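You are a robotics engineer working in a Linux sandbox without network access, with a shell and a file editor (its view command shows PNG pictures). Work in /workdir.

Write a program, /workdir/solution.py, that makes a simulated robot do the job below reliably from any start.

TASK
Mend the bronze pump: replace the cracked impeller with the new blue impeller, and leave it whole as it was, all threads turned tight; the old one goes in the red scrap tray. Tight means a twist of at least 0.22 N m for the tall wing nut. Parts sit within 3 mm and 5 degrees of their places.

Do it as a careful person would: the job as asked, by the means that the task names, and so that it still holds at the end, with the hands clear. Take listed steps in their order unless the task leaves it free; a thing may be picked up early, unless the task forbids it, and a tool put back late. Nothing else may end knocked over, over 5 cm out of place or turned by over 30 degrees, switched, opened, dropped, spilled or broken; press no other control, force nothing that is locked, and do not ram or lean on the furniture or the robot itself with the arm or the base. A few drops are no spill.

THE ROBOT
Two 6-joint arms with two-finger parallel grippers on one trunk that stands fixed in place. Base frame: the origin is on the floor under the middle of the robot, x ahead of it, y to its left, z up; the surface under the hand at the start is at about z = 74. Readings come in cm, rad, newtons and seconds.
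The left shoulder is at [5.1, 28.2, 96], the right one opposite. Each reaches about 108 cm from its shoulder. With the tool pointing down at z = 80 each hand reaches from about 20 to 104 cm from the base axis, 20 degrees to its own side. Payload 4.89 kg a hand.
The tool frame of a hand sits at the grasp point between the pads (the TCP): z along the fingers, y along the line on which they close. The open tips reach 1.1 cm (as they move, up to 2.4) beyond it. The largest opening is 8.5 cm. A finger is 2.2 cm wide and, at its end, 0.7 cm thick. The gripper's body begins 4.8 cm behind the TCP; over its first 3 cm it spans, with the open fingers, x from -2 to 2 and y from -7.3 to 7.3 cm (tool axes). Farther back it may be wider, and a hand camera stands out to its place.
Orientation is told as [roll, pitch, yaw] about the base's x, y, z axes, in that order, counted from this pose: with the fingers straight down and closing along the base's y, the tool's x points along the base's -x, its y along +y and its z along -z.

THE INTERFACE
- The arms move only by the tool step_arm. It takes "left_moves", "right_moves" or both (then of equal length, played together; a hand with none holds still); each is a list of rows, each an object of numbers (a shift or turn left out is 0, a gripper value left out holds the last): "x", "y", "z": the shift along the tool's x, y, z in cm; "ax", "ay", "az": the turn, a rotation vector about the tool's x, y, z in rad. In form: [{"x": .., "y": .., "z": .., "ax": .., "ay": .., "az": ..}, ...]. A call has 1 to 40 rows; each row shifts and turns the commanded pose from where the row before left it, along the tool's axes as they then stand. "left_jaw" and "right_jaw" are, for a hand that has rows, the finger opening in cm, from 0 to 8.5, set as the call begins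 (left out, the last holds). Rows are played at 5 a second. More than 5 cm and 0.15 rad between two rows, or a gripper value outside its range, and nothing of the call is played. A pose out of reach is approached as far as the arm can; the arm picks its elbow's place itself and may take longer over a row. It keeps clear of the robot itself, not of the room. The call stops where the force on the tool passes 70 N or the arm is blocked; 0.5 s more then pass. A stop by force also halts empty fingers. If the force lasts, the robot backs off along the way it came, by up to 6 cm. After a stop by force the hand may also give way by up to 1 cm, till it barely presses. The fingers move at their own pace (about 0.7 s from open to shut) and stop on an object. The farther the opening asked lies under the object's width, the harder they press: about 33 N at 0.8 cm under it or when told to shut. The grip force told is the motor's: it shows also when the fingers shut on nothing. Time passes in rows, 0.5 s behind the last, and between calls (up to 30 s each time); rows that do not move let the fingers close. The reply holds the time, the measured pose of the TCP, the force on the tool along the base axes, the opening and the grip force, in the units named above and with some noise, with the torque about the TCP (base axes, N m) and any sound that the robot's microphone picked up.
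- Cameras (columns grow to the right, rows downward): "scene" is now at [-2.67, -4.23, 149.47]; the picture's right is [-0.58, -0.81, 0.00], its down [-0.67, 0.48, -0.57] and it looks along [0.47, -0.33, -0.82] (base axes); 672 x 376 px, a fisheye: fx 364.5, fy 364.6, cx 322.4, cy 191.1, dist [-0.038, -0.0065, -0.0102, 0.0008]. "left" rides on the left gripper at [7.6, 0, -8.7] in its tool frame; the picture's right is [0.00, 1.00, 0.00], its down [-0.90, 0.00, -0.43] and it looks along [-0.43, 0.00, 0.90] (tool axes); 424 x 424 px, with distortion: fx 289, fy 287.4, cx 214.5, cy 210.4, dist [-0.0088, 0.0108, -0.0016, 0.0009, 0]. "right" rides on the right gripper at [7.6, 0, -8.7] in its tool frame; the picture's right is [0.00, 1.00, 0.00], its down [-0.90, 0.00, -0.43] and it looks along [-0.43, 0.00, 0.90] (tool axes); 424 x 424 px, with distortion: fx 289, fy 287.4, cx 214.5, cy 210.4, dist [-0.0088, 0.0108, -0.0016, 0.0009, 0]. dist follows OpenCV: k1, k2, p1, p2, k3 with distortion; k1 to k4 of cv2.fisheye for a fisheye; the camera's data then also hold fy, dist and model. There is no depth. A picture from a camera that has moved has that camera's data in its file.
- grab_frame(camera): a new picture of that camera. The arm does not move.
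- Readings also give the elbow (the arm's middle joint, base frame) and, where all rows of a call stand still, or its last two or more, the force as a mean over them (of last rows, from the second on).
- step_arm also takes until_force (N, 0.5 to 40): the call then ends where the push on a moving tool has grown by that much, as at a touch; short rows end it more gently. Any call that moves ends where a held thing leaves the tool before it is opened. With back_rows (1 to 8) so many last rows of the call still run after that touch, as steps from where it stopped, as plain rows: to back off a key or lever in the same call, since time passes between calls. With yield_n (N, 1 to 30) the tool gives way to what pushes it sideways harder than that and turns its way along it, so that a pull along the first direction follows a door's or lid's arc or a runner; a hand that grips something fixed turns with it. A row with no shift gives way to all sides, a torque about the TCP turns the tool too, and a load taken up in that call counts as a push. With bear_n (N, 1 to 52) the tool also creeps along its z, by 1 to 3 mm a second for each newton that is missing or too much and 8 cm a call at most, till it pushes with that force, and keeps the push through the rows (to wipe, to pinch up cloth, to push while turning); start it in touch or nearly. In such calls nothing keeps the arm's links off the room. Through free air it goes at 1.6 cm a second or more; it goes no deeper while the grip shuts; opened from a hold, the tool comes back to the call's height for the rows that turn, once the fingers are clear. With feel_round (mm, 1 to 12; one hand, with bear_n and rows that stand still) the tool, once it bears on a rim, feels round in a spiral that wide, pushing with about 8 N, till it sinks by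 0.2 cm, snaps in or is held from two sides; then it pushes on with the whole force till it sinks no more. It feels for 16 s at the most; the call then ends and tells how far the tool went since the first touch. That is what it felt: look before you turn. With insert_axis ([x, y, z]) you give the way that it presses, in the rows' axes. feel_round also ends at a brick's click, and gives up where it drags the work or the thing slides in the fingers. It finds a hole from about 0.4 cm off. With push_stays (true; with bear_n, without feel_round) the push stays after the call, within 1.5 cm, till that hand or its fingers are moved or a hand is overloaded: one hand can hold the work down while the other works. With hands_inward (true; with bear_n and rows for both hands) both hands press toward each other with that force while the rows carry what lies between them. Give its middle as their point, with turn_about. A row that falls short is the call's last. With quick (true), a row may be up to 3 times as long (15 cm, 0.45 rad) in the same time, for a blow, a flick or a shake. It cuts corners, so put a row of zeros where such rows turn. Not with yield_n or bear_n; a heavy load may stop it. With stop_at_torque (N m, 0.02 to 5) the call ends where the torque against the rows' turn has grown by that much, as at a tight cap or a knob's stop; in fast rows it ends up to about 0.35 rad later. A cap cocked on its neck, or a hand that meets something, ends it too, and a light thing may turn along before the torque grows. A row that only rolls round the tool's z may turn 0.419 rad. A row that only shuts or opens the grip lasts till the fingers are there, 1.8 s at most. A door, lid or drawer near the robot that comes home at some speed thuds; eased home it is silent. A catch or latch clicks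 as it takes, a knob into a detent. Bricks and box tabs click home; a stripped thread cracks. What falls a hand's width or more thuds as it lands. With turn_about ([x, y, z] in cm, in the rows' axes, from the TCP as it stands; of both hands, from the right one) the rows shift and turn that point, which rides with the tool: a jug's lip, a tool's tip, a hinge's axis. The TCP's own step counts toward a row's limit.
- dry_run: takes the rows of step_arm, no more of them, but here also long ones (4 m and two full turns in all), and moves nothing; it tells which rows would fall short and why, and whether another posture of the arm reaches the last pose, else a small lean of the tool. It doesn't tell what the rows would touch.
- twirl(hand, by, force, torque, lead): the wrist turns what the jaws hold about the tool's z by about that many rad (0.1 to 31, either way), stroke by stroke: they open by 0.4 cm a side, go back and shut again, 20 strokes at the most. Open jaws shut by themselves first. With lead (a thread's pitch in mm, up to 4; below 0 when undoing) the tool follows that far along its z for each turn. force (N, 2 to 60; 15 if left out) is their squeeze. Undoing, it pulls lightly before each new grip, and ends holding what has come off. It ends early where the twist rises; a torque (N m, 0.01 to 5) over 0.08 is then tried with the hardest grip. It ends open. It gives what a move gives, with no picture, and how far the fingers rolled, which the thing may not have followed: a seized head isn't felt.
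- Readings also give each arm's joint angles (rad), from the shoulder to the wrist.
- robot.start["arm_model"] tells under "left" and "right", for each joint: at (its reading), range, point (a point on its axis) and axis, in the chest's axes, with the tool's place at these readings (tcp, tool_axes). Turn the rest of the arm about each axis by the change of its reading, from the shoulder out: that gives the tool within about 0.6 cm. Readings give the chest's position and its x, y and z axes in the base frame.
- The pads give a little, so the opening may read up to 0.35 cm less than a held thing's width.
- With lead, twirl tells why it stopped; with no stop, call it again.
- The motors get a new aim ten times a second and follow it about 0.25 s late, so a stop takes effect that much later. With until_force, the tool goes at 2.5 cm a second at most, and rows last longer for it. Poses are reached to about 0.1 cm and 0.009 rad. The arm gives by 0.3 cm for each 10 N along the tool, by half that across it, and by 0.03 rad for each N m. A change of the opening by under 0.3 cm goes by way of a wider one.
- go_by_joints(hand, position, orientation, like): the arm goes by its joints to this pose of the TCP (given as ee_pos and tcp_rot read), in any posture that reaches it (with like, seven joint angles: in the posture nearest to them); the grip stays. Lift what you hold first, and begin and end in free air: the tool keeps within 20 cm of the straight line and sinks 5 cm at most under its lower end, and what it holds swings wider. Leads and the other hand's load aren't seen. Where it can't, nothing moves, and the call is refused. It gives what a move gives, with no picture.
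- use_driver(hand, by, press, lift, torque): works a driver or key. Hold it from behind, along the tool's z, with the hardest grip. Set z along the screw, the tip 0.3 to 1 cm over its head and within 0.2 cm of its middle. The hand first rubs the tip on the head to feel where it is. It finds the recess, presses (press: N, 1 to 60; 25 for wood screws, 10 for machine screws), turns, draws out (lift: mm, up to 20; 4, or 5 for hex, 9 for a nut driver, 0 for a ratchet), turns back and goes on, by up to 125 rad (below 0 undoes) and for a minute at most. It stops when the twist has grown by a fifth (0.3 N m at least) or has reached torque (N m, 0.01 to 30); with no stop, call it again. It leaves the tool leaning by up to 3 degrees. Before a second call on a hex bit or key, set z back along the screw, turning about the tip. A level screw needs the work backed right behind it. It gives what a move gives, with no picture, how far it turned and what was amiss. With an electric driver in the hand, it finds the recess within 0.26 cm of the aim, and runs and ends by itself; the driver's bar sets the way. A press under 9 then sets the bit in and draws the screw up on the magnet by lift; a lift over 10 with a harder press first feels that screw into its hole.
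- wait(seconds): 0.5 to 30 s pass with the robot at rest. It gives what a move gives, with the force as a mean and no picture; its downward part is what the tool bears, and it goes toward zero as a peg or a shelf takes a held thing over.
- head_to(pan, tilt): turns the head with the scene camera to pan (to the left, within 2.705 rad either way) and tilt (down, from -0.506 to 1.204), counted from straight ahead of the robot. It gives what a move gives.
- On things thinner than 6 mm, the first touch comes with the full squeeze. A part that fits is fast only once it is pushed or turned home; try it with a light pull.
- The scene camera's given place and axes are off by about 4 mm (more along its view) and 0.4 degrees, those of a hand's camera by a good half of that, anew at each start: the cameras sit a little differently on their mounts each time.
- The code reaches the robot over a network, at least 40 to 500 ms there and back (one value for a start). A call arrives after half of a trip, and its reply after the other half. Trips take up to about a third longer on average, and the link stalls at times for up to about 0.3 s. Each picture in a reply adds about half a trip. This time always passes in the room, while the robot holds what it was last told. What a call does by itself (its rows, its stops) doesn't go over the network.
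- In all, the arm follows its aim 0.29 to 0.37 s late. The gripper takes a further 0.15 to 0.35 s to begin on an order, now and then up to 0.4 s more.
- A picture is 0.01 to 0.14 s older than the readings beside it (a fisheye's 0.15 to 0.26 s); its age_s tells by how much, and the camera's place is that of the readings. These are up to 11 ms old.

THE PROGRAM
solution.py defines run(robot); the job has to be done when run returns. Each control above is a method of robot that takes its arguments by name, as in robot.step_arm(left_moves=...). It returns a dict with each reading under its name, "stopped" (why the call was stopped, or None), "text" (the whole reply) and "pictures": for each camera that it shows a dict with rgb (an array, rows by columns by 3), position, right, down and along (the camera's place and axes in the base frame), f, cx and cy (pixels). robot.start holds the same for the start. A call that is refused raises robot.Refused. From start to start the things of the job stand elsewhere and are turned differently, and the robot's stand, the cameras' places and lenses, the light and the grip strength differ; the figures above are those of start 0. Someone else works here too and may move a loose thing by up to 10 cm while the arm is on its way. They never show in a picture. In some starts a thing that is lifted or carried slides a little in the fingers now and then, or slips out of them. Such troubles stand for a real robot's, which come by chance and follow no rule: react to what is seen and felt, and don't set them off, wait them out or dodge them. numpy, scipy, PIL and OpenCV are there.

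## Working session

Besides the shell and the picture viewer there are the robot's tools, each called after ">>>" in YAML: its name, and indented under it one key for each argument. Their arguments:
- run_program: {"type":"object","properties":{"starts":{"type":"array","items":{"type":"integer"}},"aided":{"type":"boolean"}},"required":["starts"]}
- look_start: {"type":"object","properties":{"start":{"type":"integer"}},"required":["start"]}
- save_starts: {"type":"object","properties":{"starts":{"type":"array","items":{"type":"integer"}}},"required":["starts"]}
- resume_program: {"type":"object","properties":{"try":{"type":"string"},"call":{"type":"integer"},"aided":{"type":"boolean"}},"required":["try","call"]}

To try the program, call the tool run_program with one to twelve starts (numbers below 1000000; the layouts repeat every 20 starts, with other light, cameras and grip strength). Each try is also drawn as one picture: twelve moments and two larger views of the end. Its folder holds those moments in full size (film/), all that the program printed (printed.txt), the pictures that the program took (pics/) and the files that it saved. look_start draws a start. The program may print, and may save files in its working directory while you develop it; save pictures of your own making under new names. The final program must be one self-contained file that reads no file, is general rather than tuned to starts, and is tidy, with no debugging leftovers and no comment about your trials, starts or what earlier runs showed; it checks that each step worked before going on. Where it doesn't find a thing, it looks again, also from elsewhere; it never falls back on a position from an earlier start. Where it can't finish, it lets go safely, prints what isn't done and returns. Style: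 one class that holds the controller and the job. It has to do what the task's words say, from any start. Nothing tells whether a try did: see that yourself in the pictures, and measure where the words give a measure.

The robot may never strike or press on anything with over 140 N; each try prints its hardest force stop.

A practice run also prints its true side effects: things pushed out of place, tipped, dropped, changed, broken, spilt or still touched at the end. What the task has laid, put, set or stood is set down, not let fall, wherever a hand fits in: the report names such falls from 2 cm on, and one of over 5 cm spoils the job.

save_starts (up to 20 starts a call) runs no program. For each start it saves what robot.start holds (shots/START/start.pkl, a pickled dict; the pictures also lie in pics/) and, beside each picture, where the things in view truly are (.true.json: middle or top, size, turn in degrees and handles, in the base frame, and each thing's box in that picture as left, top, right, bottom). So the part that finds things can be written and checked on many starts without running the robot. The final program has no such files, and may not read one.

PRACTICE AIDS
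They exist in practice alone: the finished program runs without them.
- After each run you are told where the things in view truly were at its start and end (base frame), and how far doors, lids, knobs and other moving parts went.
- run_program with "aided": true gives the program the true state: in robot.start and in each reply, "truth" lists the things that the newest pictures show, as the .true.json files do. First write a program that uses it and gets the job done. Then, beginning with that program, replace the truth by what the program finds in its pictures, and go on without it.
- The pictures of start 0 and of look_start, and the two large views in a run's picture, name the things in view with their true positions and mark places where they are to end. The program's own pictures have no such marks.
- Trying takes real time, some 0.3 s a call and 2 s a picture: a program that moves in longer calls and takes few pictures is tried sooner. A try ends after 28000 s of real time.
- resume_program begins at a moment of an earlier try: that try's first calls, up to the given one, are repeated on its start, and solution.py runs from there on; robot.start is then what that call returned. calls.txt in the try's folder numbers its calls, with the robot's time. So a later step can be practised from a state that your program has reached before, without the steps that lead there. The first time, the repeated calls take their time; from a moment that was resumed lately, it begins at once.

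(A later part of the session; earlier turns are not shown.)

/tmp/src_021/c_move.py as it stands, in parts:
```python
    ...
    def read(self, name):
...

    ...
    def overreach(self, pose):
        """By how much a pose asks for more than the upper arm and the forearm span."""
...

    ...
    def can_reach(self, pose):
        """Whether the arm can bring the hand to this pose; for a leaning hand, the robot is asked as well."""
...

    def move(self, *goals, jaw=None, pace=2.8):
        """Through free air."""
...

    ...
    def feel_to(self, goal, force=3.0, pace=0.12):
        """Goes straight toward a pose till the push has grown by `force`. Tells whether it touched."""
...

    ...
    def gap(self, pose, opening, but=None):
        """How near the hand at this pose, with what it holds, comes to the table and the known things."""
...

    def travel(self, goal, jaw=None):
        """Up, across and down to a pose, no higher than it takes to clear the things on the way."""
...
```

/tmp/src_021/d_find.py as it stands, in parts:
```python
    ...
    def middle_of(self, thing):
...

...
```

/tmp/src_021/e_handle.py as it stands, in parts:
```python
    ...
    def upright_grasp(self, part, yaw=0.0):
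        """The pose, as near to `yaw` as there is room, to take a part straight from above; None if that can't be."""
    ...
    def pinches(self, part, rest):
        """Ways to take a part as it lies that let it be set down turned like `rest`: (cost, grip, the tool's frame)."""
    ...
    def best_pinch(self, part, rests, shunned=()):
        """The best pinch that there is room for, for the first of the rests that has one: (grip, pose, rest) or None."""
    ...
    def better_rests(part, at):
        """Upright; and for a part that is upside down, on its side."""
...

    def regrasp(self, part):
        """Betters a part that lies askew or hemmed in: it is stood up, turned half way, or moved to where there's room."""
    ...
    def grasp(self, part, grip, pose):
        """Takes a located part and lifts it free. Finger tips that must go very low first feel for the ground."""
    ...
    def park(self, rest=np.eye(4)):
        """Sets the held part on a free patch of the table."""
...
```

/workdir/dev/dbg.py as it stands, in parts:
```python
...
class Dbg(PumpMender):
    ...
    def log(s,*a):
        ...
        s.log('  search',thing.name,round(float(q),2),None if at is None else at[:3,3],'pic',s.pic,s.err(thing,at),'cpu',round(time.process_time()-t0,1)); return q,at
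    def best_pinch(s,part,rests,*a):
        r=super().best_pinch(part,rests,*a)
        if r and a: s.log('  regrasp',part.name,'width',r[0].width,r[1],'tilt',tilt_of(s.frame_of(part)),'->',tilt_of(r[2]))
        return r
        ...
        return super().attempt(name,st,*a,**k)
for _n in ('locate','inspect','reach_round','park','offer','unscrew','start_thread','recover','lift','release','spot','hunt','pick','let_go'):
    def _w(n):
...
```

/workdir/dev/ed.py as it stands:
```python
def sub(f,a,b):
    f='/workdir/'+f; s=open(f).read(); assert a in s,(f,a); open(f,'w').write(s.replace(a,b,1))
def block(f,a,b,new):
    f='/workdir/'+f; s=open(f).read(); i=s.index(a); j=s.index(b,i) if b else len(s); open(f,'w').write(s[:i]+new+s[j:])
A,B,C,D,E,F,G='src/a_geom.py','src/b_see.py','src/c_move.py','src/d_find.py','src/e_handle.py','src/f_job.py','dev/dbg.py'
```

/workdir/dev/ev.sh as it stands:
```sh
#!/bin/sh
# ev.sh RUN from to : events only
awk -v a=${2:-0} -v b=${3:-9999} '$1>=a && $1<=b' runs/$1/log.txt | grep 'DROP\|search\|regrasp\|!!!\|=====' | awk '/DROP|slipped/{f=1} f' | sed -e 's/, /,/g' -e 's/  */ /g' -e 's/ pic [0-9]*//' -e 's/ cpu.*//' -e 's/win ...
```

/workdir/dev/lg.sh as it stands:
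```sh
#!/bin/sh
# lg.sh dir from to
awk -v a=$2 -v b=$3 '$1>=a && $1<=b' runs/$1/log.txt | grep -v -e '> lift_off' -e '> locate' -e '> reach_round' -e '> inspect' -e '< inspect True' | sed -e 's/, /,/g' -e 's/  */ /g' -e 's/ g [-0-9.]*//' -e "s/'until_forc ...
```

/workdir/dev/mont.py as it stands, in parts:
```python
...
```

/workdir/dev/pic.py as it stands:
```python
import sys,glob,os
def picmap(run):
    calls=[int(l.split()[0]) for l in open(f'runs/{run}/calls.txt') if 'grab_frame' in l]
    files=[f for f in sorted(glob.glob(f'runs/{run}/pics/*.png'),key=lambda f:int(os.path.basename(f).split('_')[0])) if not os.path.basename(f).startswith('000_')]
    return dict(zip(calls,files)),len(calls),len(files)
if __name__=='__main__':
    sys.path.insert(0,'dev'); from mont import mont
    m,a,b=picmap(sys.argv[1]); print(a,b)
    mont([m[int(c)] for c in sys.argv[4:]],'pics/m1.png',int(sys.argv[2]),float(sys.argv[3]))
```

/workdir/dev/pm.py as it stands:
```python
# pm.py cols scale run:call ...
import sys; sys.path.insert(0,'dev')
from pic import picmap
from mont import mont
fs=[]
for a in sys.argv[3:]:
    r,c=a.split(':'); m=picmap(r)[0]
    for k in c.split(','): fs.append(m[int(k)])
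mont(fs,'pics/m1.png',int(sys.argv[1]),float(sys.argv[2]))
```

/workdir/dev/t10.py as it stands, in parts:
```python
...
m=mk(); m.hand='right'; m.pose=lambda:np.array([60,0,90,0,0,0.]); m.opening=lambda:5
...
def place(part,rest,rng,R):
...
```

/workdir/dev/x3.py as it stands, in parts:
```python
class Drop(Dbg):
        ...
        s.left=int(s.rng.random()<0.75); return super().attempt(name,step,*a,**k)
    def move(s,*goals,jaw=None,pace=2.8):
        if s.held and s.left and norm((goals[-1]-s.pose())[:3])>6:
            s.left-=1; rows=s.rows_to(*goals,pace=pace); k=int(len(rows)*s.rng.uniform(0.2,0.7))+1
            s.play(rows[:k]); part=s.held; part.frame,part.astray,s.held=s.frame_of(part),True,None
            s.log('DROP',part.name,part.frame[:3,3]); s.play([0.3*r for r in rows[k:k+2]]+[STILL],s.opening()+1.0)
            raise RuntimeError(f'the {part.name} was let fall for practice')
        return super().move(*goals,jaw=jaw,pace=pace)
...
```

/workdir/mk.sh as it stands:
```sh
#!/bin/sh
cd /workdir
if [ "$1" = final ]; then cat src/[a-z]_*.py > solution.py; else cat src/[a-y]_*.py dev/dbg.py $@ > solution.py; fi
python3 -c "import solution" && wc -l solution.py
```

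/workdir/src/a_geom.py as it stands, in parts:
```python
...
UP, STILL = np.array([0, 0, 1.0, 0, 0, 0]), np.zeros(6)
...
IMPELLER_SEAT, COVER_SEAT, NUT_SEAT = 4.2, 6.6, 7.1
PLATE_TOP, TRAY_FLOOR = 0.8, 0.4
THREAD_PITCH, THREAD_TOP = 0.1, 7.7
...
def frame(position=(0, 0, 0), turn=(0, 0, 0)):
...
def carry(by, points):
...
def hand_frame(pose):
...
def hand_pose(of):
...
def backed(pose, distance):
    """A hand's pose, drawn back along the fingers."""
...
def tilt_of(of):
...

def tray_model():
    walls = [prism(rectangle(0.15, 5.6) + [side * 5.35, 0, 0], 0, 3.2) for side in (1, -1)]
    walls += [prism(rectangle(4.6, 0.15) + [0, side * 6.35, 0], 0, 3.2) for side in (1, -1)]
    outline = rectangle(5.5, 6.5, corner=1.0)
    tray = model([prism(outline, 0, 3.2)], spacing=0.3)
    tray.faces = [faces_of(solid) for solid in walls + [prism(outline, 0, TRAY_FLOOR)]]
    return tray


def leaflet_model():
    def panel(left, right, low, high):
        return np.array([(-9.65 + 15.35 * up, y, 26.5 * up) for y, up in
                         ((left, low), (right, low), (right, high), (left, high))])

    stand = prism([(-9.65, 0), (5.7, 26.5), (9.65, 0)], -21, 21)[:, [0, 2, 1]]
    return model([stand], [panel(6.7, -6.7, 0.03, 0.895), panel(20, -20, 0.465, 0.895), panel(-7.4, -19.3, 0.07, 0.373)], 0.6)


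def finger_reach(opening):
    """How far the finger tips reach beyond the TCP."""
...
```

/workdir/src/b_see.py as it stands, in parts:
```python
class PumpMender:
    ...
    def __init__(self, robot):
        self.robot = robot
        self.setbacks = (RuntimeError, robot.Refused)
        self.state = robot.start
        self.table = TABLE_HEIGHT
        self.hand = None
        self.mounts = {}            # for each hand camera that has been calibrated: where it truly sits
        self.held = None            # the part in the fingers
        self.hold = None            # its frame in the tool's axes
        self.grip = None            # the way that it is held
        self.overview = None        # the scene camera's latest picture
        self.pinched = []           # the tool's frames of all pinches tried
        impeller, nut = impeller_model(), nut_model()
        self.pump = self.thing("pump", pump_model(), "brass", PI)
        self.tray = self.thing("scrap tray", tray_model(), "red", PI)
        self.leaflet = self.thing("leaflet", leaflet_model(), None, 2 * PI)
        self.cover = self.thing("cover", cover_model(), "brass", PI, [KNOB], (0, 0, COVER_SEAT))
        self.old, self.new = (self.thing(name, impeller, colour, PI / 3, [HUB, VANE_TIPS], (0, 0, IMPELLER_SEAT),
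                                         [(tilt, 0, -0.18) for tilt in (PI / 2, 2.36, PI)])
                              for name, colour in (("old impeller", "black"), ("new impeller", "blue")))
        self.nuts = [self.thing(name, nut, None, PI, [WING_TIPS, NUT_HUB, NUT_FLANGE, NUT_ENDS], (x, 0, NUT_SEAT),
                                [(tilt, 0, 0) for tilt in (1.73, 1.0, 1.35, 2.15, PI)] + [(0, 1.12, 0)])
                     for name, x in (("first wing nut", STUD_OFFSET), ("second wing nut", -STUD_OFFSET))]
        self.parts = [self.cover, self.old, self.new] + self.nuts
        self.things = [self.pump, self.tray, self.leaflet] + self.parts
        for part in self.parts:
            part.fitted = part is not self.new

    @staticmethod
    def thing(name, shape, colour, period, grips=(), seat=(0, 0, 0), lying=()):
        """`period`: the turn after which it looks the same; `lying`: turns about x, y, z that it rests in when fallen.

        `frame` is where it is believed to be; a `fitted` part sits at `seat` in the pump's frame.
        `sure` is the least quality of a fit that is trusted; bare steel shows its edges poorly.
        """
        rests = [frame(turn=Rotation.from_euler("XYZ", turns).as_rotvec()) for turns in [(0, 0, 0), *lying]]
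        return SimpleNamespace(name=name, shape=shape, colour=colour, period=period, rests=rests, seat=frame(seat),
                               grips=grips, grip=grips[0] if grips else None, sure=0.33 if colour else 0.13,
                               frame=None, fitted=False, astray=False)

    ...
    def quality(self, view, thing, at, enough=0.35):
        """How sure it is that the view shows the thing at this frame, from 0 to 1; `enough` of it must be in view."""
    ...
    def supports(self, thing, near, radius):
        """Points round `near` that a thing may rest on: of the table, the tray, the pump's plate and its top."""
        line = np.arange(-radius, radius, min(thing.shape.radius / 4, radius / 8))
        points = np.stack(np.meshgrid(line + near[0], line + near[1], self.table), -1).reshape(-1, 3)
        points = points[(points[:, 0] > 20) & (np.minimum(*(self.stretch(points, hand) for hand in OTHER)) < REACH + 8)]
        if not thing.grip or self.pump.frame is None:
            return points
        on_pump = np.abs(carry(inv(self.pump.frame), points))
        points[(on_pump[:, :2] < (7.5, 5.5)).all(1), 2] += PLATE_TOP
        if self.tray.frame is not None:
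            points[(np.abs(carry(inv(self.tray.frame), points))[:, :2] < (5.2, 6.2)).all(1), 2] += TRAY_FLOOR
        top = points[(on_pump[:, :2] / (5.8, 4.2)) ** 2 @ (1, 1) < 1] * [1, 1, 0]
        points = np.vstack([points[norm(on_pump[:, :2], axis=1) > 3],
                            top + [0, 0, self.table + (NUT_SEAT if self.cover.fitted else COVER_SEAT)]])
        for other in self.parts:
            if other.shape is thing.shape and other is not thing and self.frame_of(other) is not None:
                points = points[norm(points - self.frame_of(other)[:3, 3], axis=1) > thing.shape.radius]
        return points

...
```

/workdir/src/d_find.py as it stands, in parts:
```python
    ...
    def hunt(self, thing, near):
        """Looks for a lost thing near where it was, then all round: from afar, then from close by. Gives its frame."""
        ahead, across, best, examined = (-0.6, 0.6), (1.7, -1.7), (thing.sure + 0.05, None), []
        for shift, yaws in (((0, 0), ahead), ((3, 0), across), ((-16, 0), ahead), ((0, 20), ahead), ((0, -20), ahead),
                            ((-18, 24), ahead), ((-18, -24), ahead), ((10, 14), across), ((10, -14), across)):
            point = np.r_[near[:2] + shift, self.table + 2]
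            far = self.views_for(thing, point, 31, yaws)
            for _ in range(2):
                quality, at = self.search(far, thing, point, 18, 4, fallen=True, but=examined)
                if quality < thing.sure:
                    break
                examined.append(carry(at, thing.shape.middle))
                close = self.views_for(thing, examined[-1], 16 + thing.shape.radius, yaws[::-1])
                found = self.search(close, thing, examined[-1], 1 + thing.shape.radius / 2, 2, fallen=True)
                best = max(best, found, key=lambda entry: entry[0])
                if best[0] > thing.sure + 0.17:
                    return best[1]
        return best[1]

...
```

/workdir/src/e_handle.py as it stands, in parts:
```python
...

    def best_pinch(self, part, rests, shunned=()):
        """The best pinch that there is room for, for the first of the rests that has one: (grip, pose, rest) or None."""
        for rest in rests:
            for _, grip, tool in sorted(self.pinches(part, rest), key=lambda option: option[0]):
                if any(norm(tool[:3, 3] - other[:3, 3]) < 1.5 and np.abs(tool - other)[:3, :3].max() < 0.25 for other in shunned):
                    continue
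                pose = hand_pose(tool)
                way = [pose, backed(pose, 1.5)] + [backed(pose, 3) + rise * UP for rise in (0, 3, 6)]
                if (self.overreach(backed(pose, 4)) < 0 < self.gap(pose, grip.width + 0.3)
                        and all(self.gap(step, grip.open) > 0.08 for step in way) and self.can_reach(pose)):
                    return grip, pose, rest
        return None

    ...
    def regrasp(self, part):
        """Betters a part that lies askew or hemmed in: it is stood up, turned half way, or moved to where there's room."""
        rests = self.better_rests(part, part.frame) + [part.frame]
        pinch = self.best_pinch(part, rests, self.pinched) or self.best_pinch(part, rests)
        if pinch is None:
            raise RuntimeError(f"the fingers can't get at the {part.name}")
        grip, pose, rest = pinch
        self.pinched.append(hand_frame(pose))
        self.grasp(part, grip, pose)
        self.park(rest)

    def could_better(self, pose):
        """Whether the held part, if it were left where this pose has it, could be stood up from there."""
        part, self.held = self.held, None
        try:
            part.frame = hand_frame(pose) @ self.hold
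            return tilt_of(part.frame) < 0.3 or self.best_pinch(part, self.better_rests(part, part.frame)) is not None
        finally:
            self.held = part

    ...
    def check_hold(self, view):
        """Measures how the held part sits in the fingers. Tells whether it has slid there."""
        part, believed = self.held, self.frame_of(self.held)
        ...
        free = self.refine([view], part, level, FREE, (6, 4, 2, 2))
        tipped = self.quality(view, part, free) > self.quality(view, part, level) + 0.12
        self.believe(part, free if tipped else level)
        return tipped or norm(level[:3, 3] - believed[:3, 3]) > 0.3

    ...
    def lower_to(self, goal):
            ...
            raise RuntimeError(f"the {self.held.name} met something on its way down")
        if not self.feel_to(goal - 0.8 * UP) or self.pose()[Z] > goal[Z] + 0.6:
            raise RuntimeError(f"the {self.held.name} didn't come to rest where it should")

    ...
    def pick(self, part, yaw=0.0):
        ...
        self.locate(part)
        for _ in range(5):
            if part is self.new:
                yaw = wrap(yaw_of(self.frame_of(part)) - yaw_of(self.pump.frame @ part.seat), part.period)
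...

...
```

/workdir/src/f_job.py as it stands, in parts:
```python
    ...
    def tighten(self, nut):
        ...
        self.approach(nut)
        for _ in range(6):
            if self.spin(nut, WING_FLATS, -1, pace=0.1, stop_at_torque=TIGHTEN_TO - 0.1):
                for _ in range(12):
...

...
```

```bash
cd /workdir && dev/lg.sh 017_start9 169 186 170; dev/lg.sh 017_start8 152 158 170; python3 dev/pm.py 4 1.0 017_start9:179,181 017_start8:157 021_start5:96
```

```text
 169 451.0 play 15 8.5 [55.69,12.3,95.08,-0.005,-0.004,-0.595] F [0.0,-0.9,-0.1] Mz 0.01 w 8.5 
 170 451.0 q pump 0.73 [71.575,4.159,73.975] pic 170 err [-0.13,0.16,0.02] yaw -0.4 tilt 0.0/0
 170 451.0 q first wing nut 0.0 [86.342,38.767,73.975] pic 170 err [25.84,29.87,0.02] yaw -90.0 tilt 0.0/0
 170 451.0 q first wing nut 0.3 [60.393,8.965,73.975] pic 170 err [-0.11,0.06,0.02] yaw 1.3 tilt 0.0/0
 170 451.0 q first wing nut 0.0 [91.321,-3.829,73.975] pic 170 err [26.72,5.27,0.02] yaw -90.0 tilt 0.0/0
 170 451.0 q first wing nut 0.0 [80.257,47.619,73.975] pic 170 err [19.76,38.72,0.02] yaw -90.0 tilt 0.0/0
 170 451.0 q first wing nut 0.0 [59.585,27.064,74.918] pic 170 err [-0.06,17.04,-0.81] yaw -52.5 tilt 103.1/0
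 170 451.0 q first wing nut 0.0 [73.619,58.129,73.975] pic 170 err [13.12,49.23,0.02] yaw -90.0 tilt 0.0/0
 170 451.0 q first wing nut 0.0 [91.874,32.129,73.975] pic 170 err [31.37,23.23,0.02] yaw -90.0 tilt 0.0/0
 170 451.0 q first wing nut 0.0 [94.64,28.257,73.975] pic 170 err [34.14,19.36,0.02] yaw -90.0 tilt 0.0/0
 170 451.0 q first wing nut 0.29 [60.455,9.01,73.726] pic 170 err [-0.03,0.15,-0.22] yaw -0.3 tilt 1.8/0
 170 451.0 q first wing nut 0.23 [60.455,9.01,73.726] pic 170 err [-0.03,0.15,-0.22] yaw -0.3 tilt 1.8/0
 170 451.0 q first wing nut 0.0 [86.342,38.767,73.975] pic 170 err [25.84,29.87,0.02] yaw -90.0 tilt 0.0/0
 170 451.0 q first wing nut 0.0 [86.342,38.767,73.975] pic 170 err [25.84,29.87,0.02] yaw -90.0 tilt 0.0/0
 170 451.0 q first wing nut 0.0 [91.321,-3.829,73.975] pic 170 err [26.72,5.27,0.02] yaw -90.0 tilt 0.0/0
 170 451.0 q first wing nut 0.0 [91.321,-3.829,73.975] pic 170 err [26.72,5.27,0.02] yaw -90.0 tilt 0.0/0
 170 451.0 q first wing nut 0.29 [69.523,-2.309,81.518] pic 170 err [4.89,8.2,5.79] yaw -88.9 tilt 103.1/0
 170 451.0 q first wing nut 0.28 [73.249,4.914,80.575] pic 170 err [12.75,-3.99,6.62] yaw -82.5 tilt 0.0/0
 170 451.0 q first wing nut 0.3 [70.944,9.638,81.518] pic 170 err [10.6,-0.67,5.79] yaw -83.7 tilt 103.1/0
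 170 451.0 q first wing nut 0.0 [72.243,1.963,81.518] pic 170 err [9.01,10.7,5.79] yaw -15.0 tilt 103.1/0
 170 451.0 q first wing nut 0.17 [72.782,4.609,80.575] pic 170 err [12.28,-4.29,6.62] yaw -89.9 tilt 0.0/0
 170 451.0 q first wing nut 0.09 [73.179,4.43,81.518] pic 170 err [13.44,-3.28,5.79] yaw 57.6 tilt 103.1/0
 170 451.0 q first wing nut 0.0 [70.161,0.873,80.575] pic 170 err [5.56,9.97,6.62] yaw 82.5 tilt 0.0/0
 170 451.0 q first wing nut 0.17 [70.489,9.293,81.518] pic 170 err [10.15,-1.01,5.79] yaw -83.4 tilt 103.1/0
 170 451.0 q first wing nut 0.16 [71.067,9.369,81.502] pic 170 err [10.83,-0.93,5.82] yaw -80.4 tilt 101.2/0
 170 451.0 q first wing nut 0.13 [71.067,9.369,81.502] pic 170 err [10.83,-0.93,5.82] yaw -80.4 tilt 101.2/0
 170 451.0 q first wing nut 0.22 [69.115,-2.276,81.576] pic 170 err [4.53,8.26,5.97] yaw -89.9 tilt 98.1/0
 170 451.0 q first wing nut -0.05 [69.115,-2.276,81.576] pic 170 err [4.53,8.26,5.97] yaw -89.9 tilt 98.1/0
 170 451.0 q first wing nut 0.27 [73.27,4.718,80.735] pic 170 err [12.81,-4.19,6.78] yaw 89.5 tilt 1.7/0
 170 451.0 q first wing nut -0.06 [73.27,4.718,80.735] pic 170 err [12.81,-4.19,6.78] yaw 89.5 tilt 1.7/0
 170 451.0 q first wing nut 0.29 [60.162,9.135,73.975] pic 170 err [-0.34,0.23,0.02] yaw 9.7 tilt 0.0/0
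 170 451.0 q first wing nut 0.0 [91.425,-13.866,73.975] pic 170 err [26.82,-4.77,0.02] yaw 89.6 tilt 0.0/0
 170 451.0 q first wing nut 0.0 [71.959,-40.893,73.975] pic 170 err [7.36,-31.79,0.02] yaw -90.0 tilt 0.0/0
 170 451.0 q first wing nut 0.0 [92.981,20.512,73.975] pic 170 err [32.48,11.61,0.02] yaw -90.0 tilt 0.0/0
 170 451.0 q first wing nut 0.0 [79.151,-31.489,73.975] pic 170 err [14.55,-22.39,0.02] yaw -90.0 tilt 0.0/0
 170 451.0 q first wing nut 0.0 [79.947,1.883,74.918] pic 170 err [16.75,10.8,-0.81] yaw -7.5 tilt 103.1/0
 170 451.0 q first wing nut 0.0 [91.321,5.022,73.975] pic 170 err [26.72,14.12,0.02] yaw -90.0 tilt 0.0/0
 170 451.0 q first wing nut 0.0 [71.406,-23.744,73.975] pic 170 err [6.81,-14.64,0.02] yaw -90.0 tilt 0.0/0
 170 451.0 q first wing nut 0.28 [60.517,9.034,73.365] pic 170 err [-0.06,0.18,-0.59] yaw 10.3 tilt 3.5/0
 170 451.0 q first wing nut 0.24 [60.517,9.034,73.365] pic 170 err [-0.06,0.18,-0.59] yaw 10.3 tilt 3.5/0
 170 451.0 q first wing nut 0.0 [91.425,-13.866,73.975] pic 170 err [26.82,-4.77,0.02] yaw 89.6 tilt 0.0/0
 170 451.0 q first wing nut 0.0 [91.425,-13.866,73.975] pic 170 err [26.82,-4.77,0.02] yaw 89.6 tilt 0.0/0
 170 451.0 q first wing nut 0.0 [71.959,-40.893,73.975] pic 170 err [7.36,-31.79,0.02] yaw -90.0 tilt 0.0/0
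 170 451.0 q first wing nut 0.0 [71.959,-40.893,73.975] pic 170 err [7.36,-31.79,0.02] yaw -90.0 tilt 0.0/0
 170 451.0 q first wing nut 0.13 [75.017,5.877,81.518] pic 170 err [13.58,-4.08,5.79] yaw 48.6 tilt 103.1/0
 170 451.0 q first wing nut 0.31 [71.648,8.071,80.575] pic 170 err [11.15,-0.83,6.62] yaw 64.5 tilt 0.0/0
 170 451.0 q first wing nut 0.3 [70.754,-0.375,81.518] pic 170 err [5.71,7.38,5.79] yaw 71.7 tilt 103.1/0
 170 451.0 q first wing nut 0.21 [69.735,5.031,80.575] pic 170 err [9.24,-3.87,6.62] yaw -7.4 tilt 0.0/0
 170 451.0 q first wing nut 0.28 [70.566,-0.488,81.518] pic 170 err [5.71,7.22,5.79] yaw 79.7 tilt 103.1/0
 170 451.0 q first wing nut 0.3 [71.699,8.048,80.575] pic 170 err [11.2,-0.85,6.62] yaw 64.3 tilt 0.0/0
 170 451.0 q first wing nut 0.1 [71.771,8.19,79.98] pic 170 err [11.36,-0.74,6.03] yaw 58.2 tilt 3.7/0
 170 451.0 q first wing nut 0.22 [71.771,8.19,79.98] pic 170 err [11.36,-0.74,6.03] yaw 58.2 tilt 3.7/0
 170 451.0 q first wing nut -0.01 [70.923,-0.339,81.208] pic 170 err [6.01,7.35,5.7] yaw 77.1 tilt 94.4/0
 170 451.0 q first wing nut 0.22 [70.923,-0.339,81.208] pic 170 err [6.01,7.35,5.7] yaw 77.1 tilt 94.4/0
 170 451.0 q first wing nut 0.08 [72.043,8.25,79.947] pic 170 err [11.55,-0.74,5.99] yaw 58.3 tilt 3.6/0
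 170 451.0 q first wing nut 0.26 [72.043,8.25,79.947] pic 170 err [11.55,-0.74,5.99] yaw 58.3 tilt 3.6/0
 171 471.2 play 13 4.8 [60.15,9.11,82.4,0.004,0.004,-0.003] F [0.5,0.7,-0.2] Mz 0.01 w 4.85 
 172 471.2 q first wing nut 0.22 [60.723,8.819,73.365] pic 172 err [0.16,-0.02,-0.59] yaw -8.5 tilt 3.5/0
 173 473.5 play 4 4.8 [60.62,9.08,80.23,-0.003,-0.007,-0.147] F [-0.6,0.1,0.0] Mz -0.02 w 4.85 
 174 476.2 play 9 {uf: 4} [60.55,8.99,77.19,0.003,0.003,-0.146] F [0.2,-0.1,-1.2] Mz 0.0 w 4.85 
 175 476.2 q first wing nut 0.25 [60.862,8.786,73.365] pic 175 err [0.3,-0.05,-0.59] yaw -5.0 tilt 3.5/0
 176 477.9 play 2 [60.68,8.92,77.27,0.004,0.004,-0.091] F [0.4,-0.3,0.1] Mz 0.0 w 4.85 
 177 480.2 play 4 2.7 [60.67,8.94,77.27,-0.004,0.002,-0.09] F [-0.2,-0.1,-0.2] Mz -0.02 w 3.56 
 177 480.2 > offer 
 178 486.2 play 25 [71.95,8.69,86.79,0.032,0.048,1.565] F [0.7,0.3,-0.7] Mz -0.02 w 3.56 
 179 486.2 hold before first wing nut err [-0.08,0.31,-0.67] yaw -5.2 tilt 0.2/4
 179 486.2 q first wing nut 0.53 [71.752,8.889,83.114] pic 179 err [-0.1,0.5,-0.44] yaw -1.6 tilt 2.0/4
 179 486.2 q first wing nut 0.54 [71.771,9.028,82.881] pic 179 err [-0.13,0.63,-0.67] yaw -9.1 tilt 0.2/4
 179 486.2 hold after True err [-0.13,0.63,-0.67] yaw -9.1 tilt 0.2/4
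 179 486.2 q pump 0.76 [71.572,4.078,73.975] pic 179 err [-0.13,0.08,0.02] yaw -0.8 tilt 0.0/0
 180 488.0 play 2 [71.94,8.39,86.79,0.031,0.047,1.628] F [0.0,0.3,-0.3] Mz -0.02 w 3.56 
 181 488.0 hold before first wing nut err [-0.16,0.62,-0.67] yaw -8.5 tilt 0.2/4
 181 488.0 q first wing nut 0.54 [71.746,8.631,83.024] pic 181 err [-0.11,0.55,-0.53] yaw -1.5 tilt 1.8/4
 181 488.0 q first wing nut 0.53 [71.78,8.748,82.881] pic 181 err [-0.12,0.64,-0.67] yaw -4.9 tilt 0.2/4
 181 488.0 hold after False err [-0.12,0.64,-0.67] yaw -4.9 tilt 0.2/4
 181 488.0 q pump 0.77 [71.547,4.051,73.975] pic 181 err [-0.15,0.05,0.02] yaw -0.8 tilt 0.0/0
 182 489.8 play 2 [71.85,8.3,86.86,0.04,0.047,1.574] F [0.8,0.3,-0.6] Mz 0.03 w 3.56 
 183 493.6 play 16 {uf: 3.0} [71.8,8.41,85.4,0.031,0.056,1.564] F [0.2,0.2,0.9] Mz 0.02 w 3.56 SR 15 touch
 184 497.8 play 17 {'bear_n': 4} [71.9,8.35,85.36,-0.037,-0.052,-1.562] F [-0.4,1.7,4.0] Mz 0.01 w 3.56 
 185 498.9 play 1 [71.91,8.35,85.36,-0.037,-0.054,-1.564] F [0.7,-0.2,2.5] Mz 0.03 w 3.56 
 186 502.4 play 13 {uf: 5} [71.84,8.39,86.41,-0.037,-0.054,-1.564] F [-0.2,0.8,-0.4] Mz -0.01 w 3.56 
 186 502.4 < lift_off True
 186 502.4 > offer 
 152 408.7 play 3 4.6 [46.72,8.99,80.03,-0.002,0.0,-0.003] F [0.4,0.2,0.3] Mz 0.01 w 4.64 
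 153 411.3 play 9 {uf: 4} [46.94,9.07,77.04,-0.002,0.008,0.005] F [-0.1,-0.6,-0.5] Mz 0.01 w 4.64 
 154 411.3 q cover 0.85 [46.877,9.044,74.023] pic 154 err [0.18,0.04,0.02] yaw -0.6 tilt 0.0/0
 155 413.9 play 4 1.8 [46.94,9.07,77.05,-0.002,0.008,0.005] F [-0.1,-0.7,1.2] Mz -0.03 w 3.28 
 155 413.9 > offer 
 156 417.4 play 13 [66.88,8.97,86.1,0.0,0.006,0.005] F [0.5,1.0,-2.2] Mz 0.0 w 3.28 
 157 417.4 hold before cover err [0.12,-0.03,0.37] yaw 3.4 tilt 0.2/1
 157 417.4 q cover 0.78 [66.838,8.969,82.733] pic 157 err [0.13,-0.03,0.03] yaw 0.2 tilt 0.5/1
 157 417.4 q cover 0.62 [66.727,8.941,83.073] pic 157 err [0.03,-0.06,0.37] yaw 0.7 tilt 0.2/1
 157 417.4 hold after True err [0.13,-0.03,0.03] yaw 0.2 tilt 0.5/1
 157 417.4 q pump 0.83 [66.883,9.005,74.023] pic 157 err [0.08,0.01,0.07] yaw -0.0 tilt 0.0/0
 158 419.0 play 2 [66.98,9.07,86.28,0.001,0.014,0.077] F [-0.8,0.3,-1.2] Mz -0.02 w 3.28 
```

View /workdir/pics/m1.png

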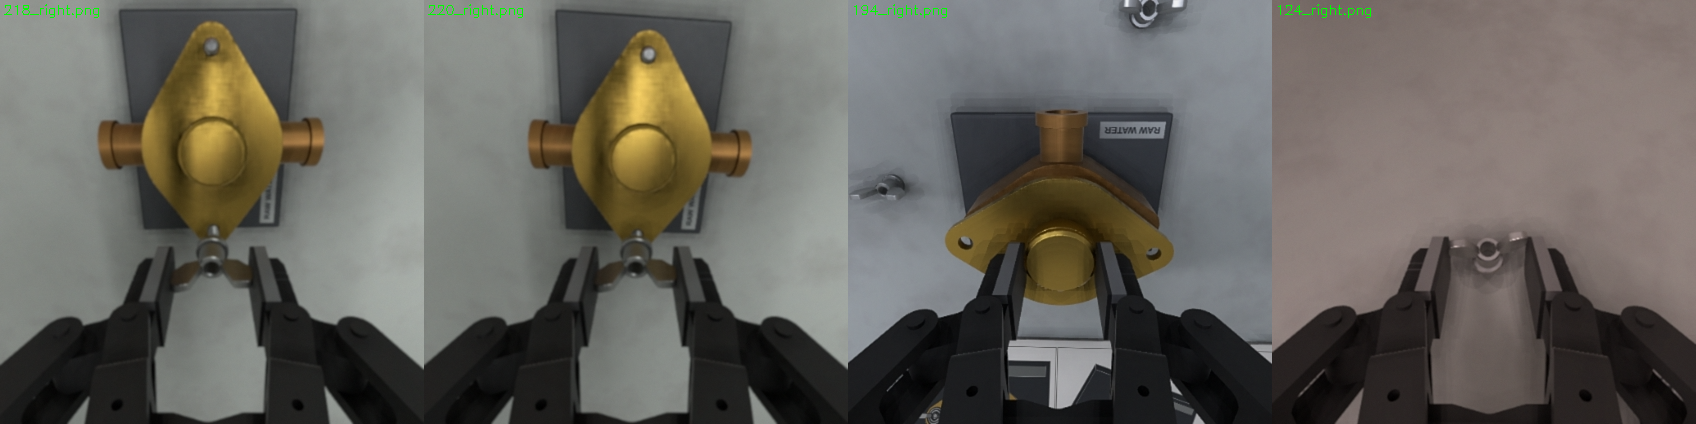

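```bash
cd /workdir && python3 - <<'E'
exec(open('/workdir/dev/ed.py').read())
sub(E,"""        tipped = self.quality(view, part, free) > self.quality(view, part, level) + 0.12
""","""        tipped = (self.quality(view, part, free) > self.quality(view, part, level) + 0.12
                  and norm(free[:3, 3] - believed[:3, 3]) < 0.4 * part.shape.radius)
""")
sub(E,"self.feel_to(goal - 0.8 * UP) or","self.feel_to(goal - 1.6 * UP) or")
sub(B,"        self.pinched = []           # the tool's frames of all pinches tried\n","")
sub(B,"frame=None, fitted=False, astray=False)","frame=None, fitted=False, astray=False, missed=[])")
sub(D,"(thing.sure + 0.05, None), []","(max(thing.sure, 0.25), None), []")
sub(A,"PLATE_TOP, TRAY_FLOOR = 0.8, 0.4","PLATE_TOP, TRAY_FLOOR, TRAY_RIM = 0.8, 0.4, 3.2")
s=open('/workdir/'+A).read(); i=s.index('def tray_model'); j=s.index('def leaflet_model'); open('/workdir/'+A,'w').write(s[:i]+s[i:j].replace('0, 3.2)','0, TRAY_RIM)')+s[j:])
block(B,"        if self.tray.frame is not None:\n            points[(np","        for other in self.parts:\n            if other.shape is",'''        on_top = points[(on_pump[:, :2] / (5.8, 4.2)) ** 2 @ (1, 1) < 1] * [1, 1, 0]
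        levels = [on_top + [0, 0, self.table + (NUT_SEAT if self.cover.fitted else COVER_SEAT)]]
        if self.tray.frame is not None:
            past_wall = (np.abs(carry(inv(self.tray.frame), points))[:, :2] - (5.35, 6.35)).max(1)
            levels.append(points[np.abs(past_wall) < 0.6] + [0, 0, TRAY_RIM])
            points[past_wall < 0, 2] += TRAY_FLOOR
        points = np.vstack([points[norm(on_pump[:, :2], axis=1) > 3]] + levels)
''')
block(E,"    def best_pinch(","    @staticmethod",'''    def best_pinch(self, part, rests):
        """The best pinch that there is room for, for the first of the rests that has one: (grip, pose, rest) or None."""
        for rest in rests:
            for _, grip, tool in sorted(self.pinches(part, rest), key=lambda option: option[0]):
                pose = hand_pose(tool)
                if (all(np.abs(tool - missed)[:3, :3].max() > 0.25 for missed in part.missed)
                        and self.gap(pose, grip.width + 0.3) > 0 and self.can_enter(pose, grip.open)):
                    return grip, pose, rest
        return None

    def can_enter(self, pose, opening):
        """Whether the hand can come down to this pose, the last of the way along its fingers."""
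        way = [pose, backed(pose, 1.5)] + [backed(pose, 3) + rise * UP for rise in (0, 3, 6)]
        return (self.overreach(backed(pose, 4)) < 0 and all(self.gap(step, opening) > 0.08 for step in way)
                and self.can_reach(pose))

''')
block(E,"        pinch = self.best_pinch(part, rests, self","    def could_better",'''        pinch = self.best_pinch(part, rests) if len(part.missed) < 2 else None
        if pinch is None:
            part.missed.clear()
            return self.drag(part)
        grip, pose, rest = pinch
        part.missed.append(hand_frame(pose))
        self.grasp(part, grip, pose)
        part.missed.clear()
        self.park(rest)

    def drag(self, part):
        """Draws a part that no pinch gets hold of away from the pump, under the shut finger tips."""
        middle = self.middle_of(part)
        bearing = np.arctan2(*(middle - self.pump.frame[:3, 3])[[Y, X]])
        for turn, out, lean, yaw in product((0, 0.9, -0.9), (0, 0.7, 1.3), (0, -0.3, 0.3, -0.6, 0.6, -0.9, 0.9),
                                            (0, 0.5, -0.5, 1.0, -1.0, 1.6, -1.6)):
            away = np.array([np.cos(bearing + turn), np.sin(bearing + turn), 0, 0, 0, 0])
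            pose = backed(np.r_[middle, 0, lean, yaw] + out * away, finger_reach(0))
            while self.gap(pose, 0) < 0.15 and pose[Z] < middle[Z] + 5:
                pose += 0.15 * UP
            low = pose - 0.45 * UP
            if (self.gap(low, 0) < 0 and all(self.gap(low + way * away, 0, part) > 0 for way in (0, 1.5, 3, 4.5))
                    and self.can_enter(pose, 0) and self.overreach(backed(pose + 4.5 * away, 4)) < 0):
                self.travel(backed(pose, 3), jaw=0)
                part.astray = True
                if self.feel_to(pose, force=2, pace=0.3) or self.feel_to(pose - UP, force=2, pace=0.06):
                    self.feel_to(self.pose() + 4.5 * away - 0.1 * UP, force=12, pace=0.4)
                return self.move(backed(self.pose(), 4))
        raise RuntimeError(f"the fingers can't get at the {part.name}")

''')
sub(F,"tries=5","tries=7")
sub(E,"for _ in range(5):\n            if part is self.new","for _ in range(6):\n            if part is self.new")
sub(G,"""    def best_pinch(s,part,rests,*a):
        r=super().best_pinch(part,rests,*a)
        if r and a:""","""    def best_pinch(s,part,rests,*a):
        r=super().best_pinch(part,rests,*a)
        if r and sys._getframe(1).f_code.co_name!='could_better':""")
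sub(G,"'pick','let_go')","'pick','let_go','drag')")
E
sed -i "s/grep 'DROP/grep '> drag\\\\|DROP/" dev/ev.sh
cat > dev/t16.py <<'E'
exec(open('dev/t10.py').read().split("def trial")[0])
class Got(Exception): pass
def tr(goal,jaw=None): raise Got(goal)
m.travel=tr
def trial(a):
    pi,ri,n,R=a; part=m.parts[pi]; rest=part.rests[ri]; rng=np.random.default_rng(ri); out=[]; part.fitted=False
    for _ in range(n):
        at,xy,onp=place(part,rest,rng,R); part.frame=at
        if m.upright_grasp(part) is None and m.best_pinch(part,m.better_rests(part,at)+[at]) is None:
            t0=time.time()
            try: m.drag(part)
            except Got as g: r=g.args[0][3:].round(1).tolist()
            except RuntimeError: r=None
            out.append((xy.round(1).tolist(),r,round(time.time()-t0)))
    part.frame=None; part.fitted=True; return part.name,round(float(tilt_of(rest)),2),out
with Pool(2) as p:
    for r in p.imap(trial,[(3,i,50,9) for i in (0,1,5,6)]+[(2,i,12,11) for i in range(4)]+[(0,0,10,14)]): print(*r,flush=True)
E
OMP_NUM_THREADS=1 OPENBLAS_NUM_THREADS=1 timeout 560 python3 dev/t16.py
```

```text
first wing nut 0.0 [([4.0, 0.5], None, 21), ([2.7, -4.1], [0.0, -0.3, 1.6], 3), ([3.1, -3.3], [0.0, 0.3, 0.0], 3)]
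first wing nut 1.73 [([5.0, 2.0], None, 19), ([-5.1, 2.5], [0.0, -0.6, -1.6], 1), ([7.1, -1.4], [0.0, -0.6, 1.6], 1), ([-7.1, 2.4], [0.0, -0.3, 0.0], 0), ([-3.3, -3.4], [0.0, -0.3, 0.5], 0), ([4.7, 1.7], None, 21), ([0.1, 5.1], None, 21), ([-2.5, 4.7], [0.0, -0.3, -0.5], 0), ([-3.8, 5.1], [0.0, 0.0, -0.5], 0), ([4.9, 0.5], None, 21), ([-5.1, -1.5], [0.0, -0.9, 1.0], 1)]
first wing nut 3.14 []
first wing nut 1.12 [([3.1, -3.1], [0.0, 0.0, -0.5], 3), ([-2.5, -3.4], [0.0, -0.9, 0.5], 4), ([5.0, -1.1], None, 19), ([3.5, 5.4], [0.0, 0.0, 0.0], 0), ([4.3, -1.7], [0.0, -0.6, 1.6], 17), ([-4.4, 2.8], [0.0, 0.0, -0.5], 0), ([-4.3, 3.3], [0.0, 0.0, -0.5], 0)]
new impeller 0.0 []
new impeller 1.57 []
new impeller 2.36 []
new impeller 3.14 []
cover 0.0 []
```

```bash
cd /workdir && python3 - <<'E'
exec(open('/workdir/dev/ed.py').read())
sub('dev/x3.py',"    def move(s","""    def regrasp(s,part):
        if not getattr(s,'dragged',0) and tilt_of(part.frame)>0.3 and norm((part.frame-s.pump.frame)[:2,3])<10 and s.rng.random()<0.5:
            s.dragged=1; part.missed[:]=[np.eye(4)]*2; s.log('DROP forced drag')
        return super().regrasp(part)
    def move(s""")
E
./mk.sh dev/x3.py
```

```text
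1439 solution.py
```

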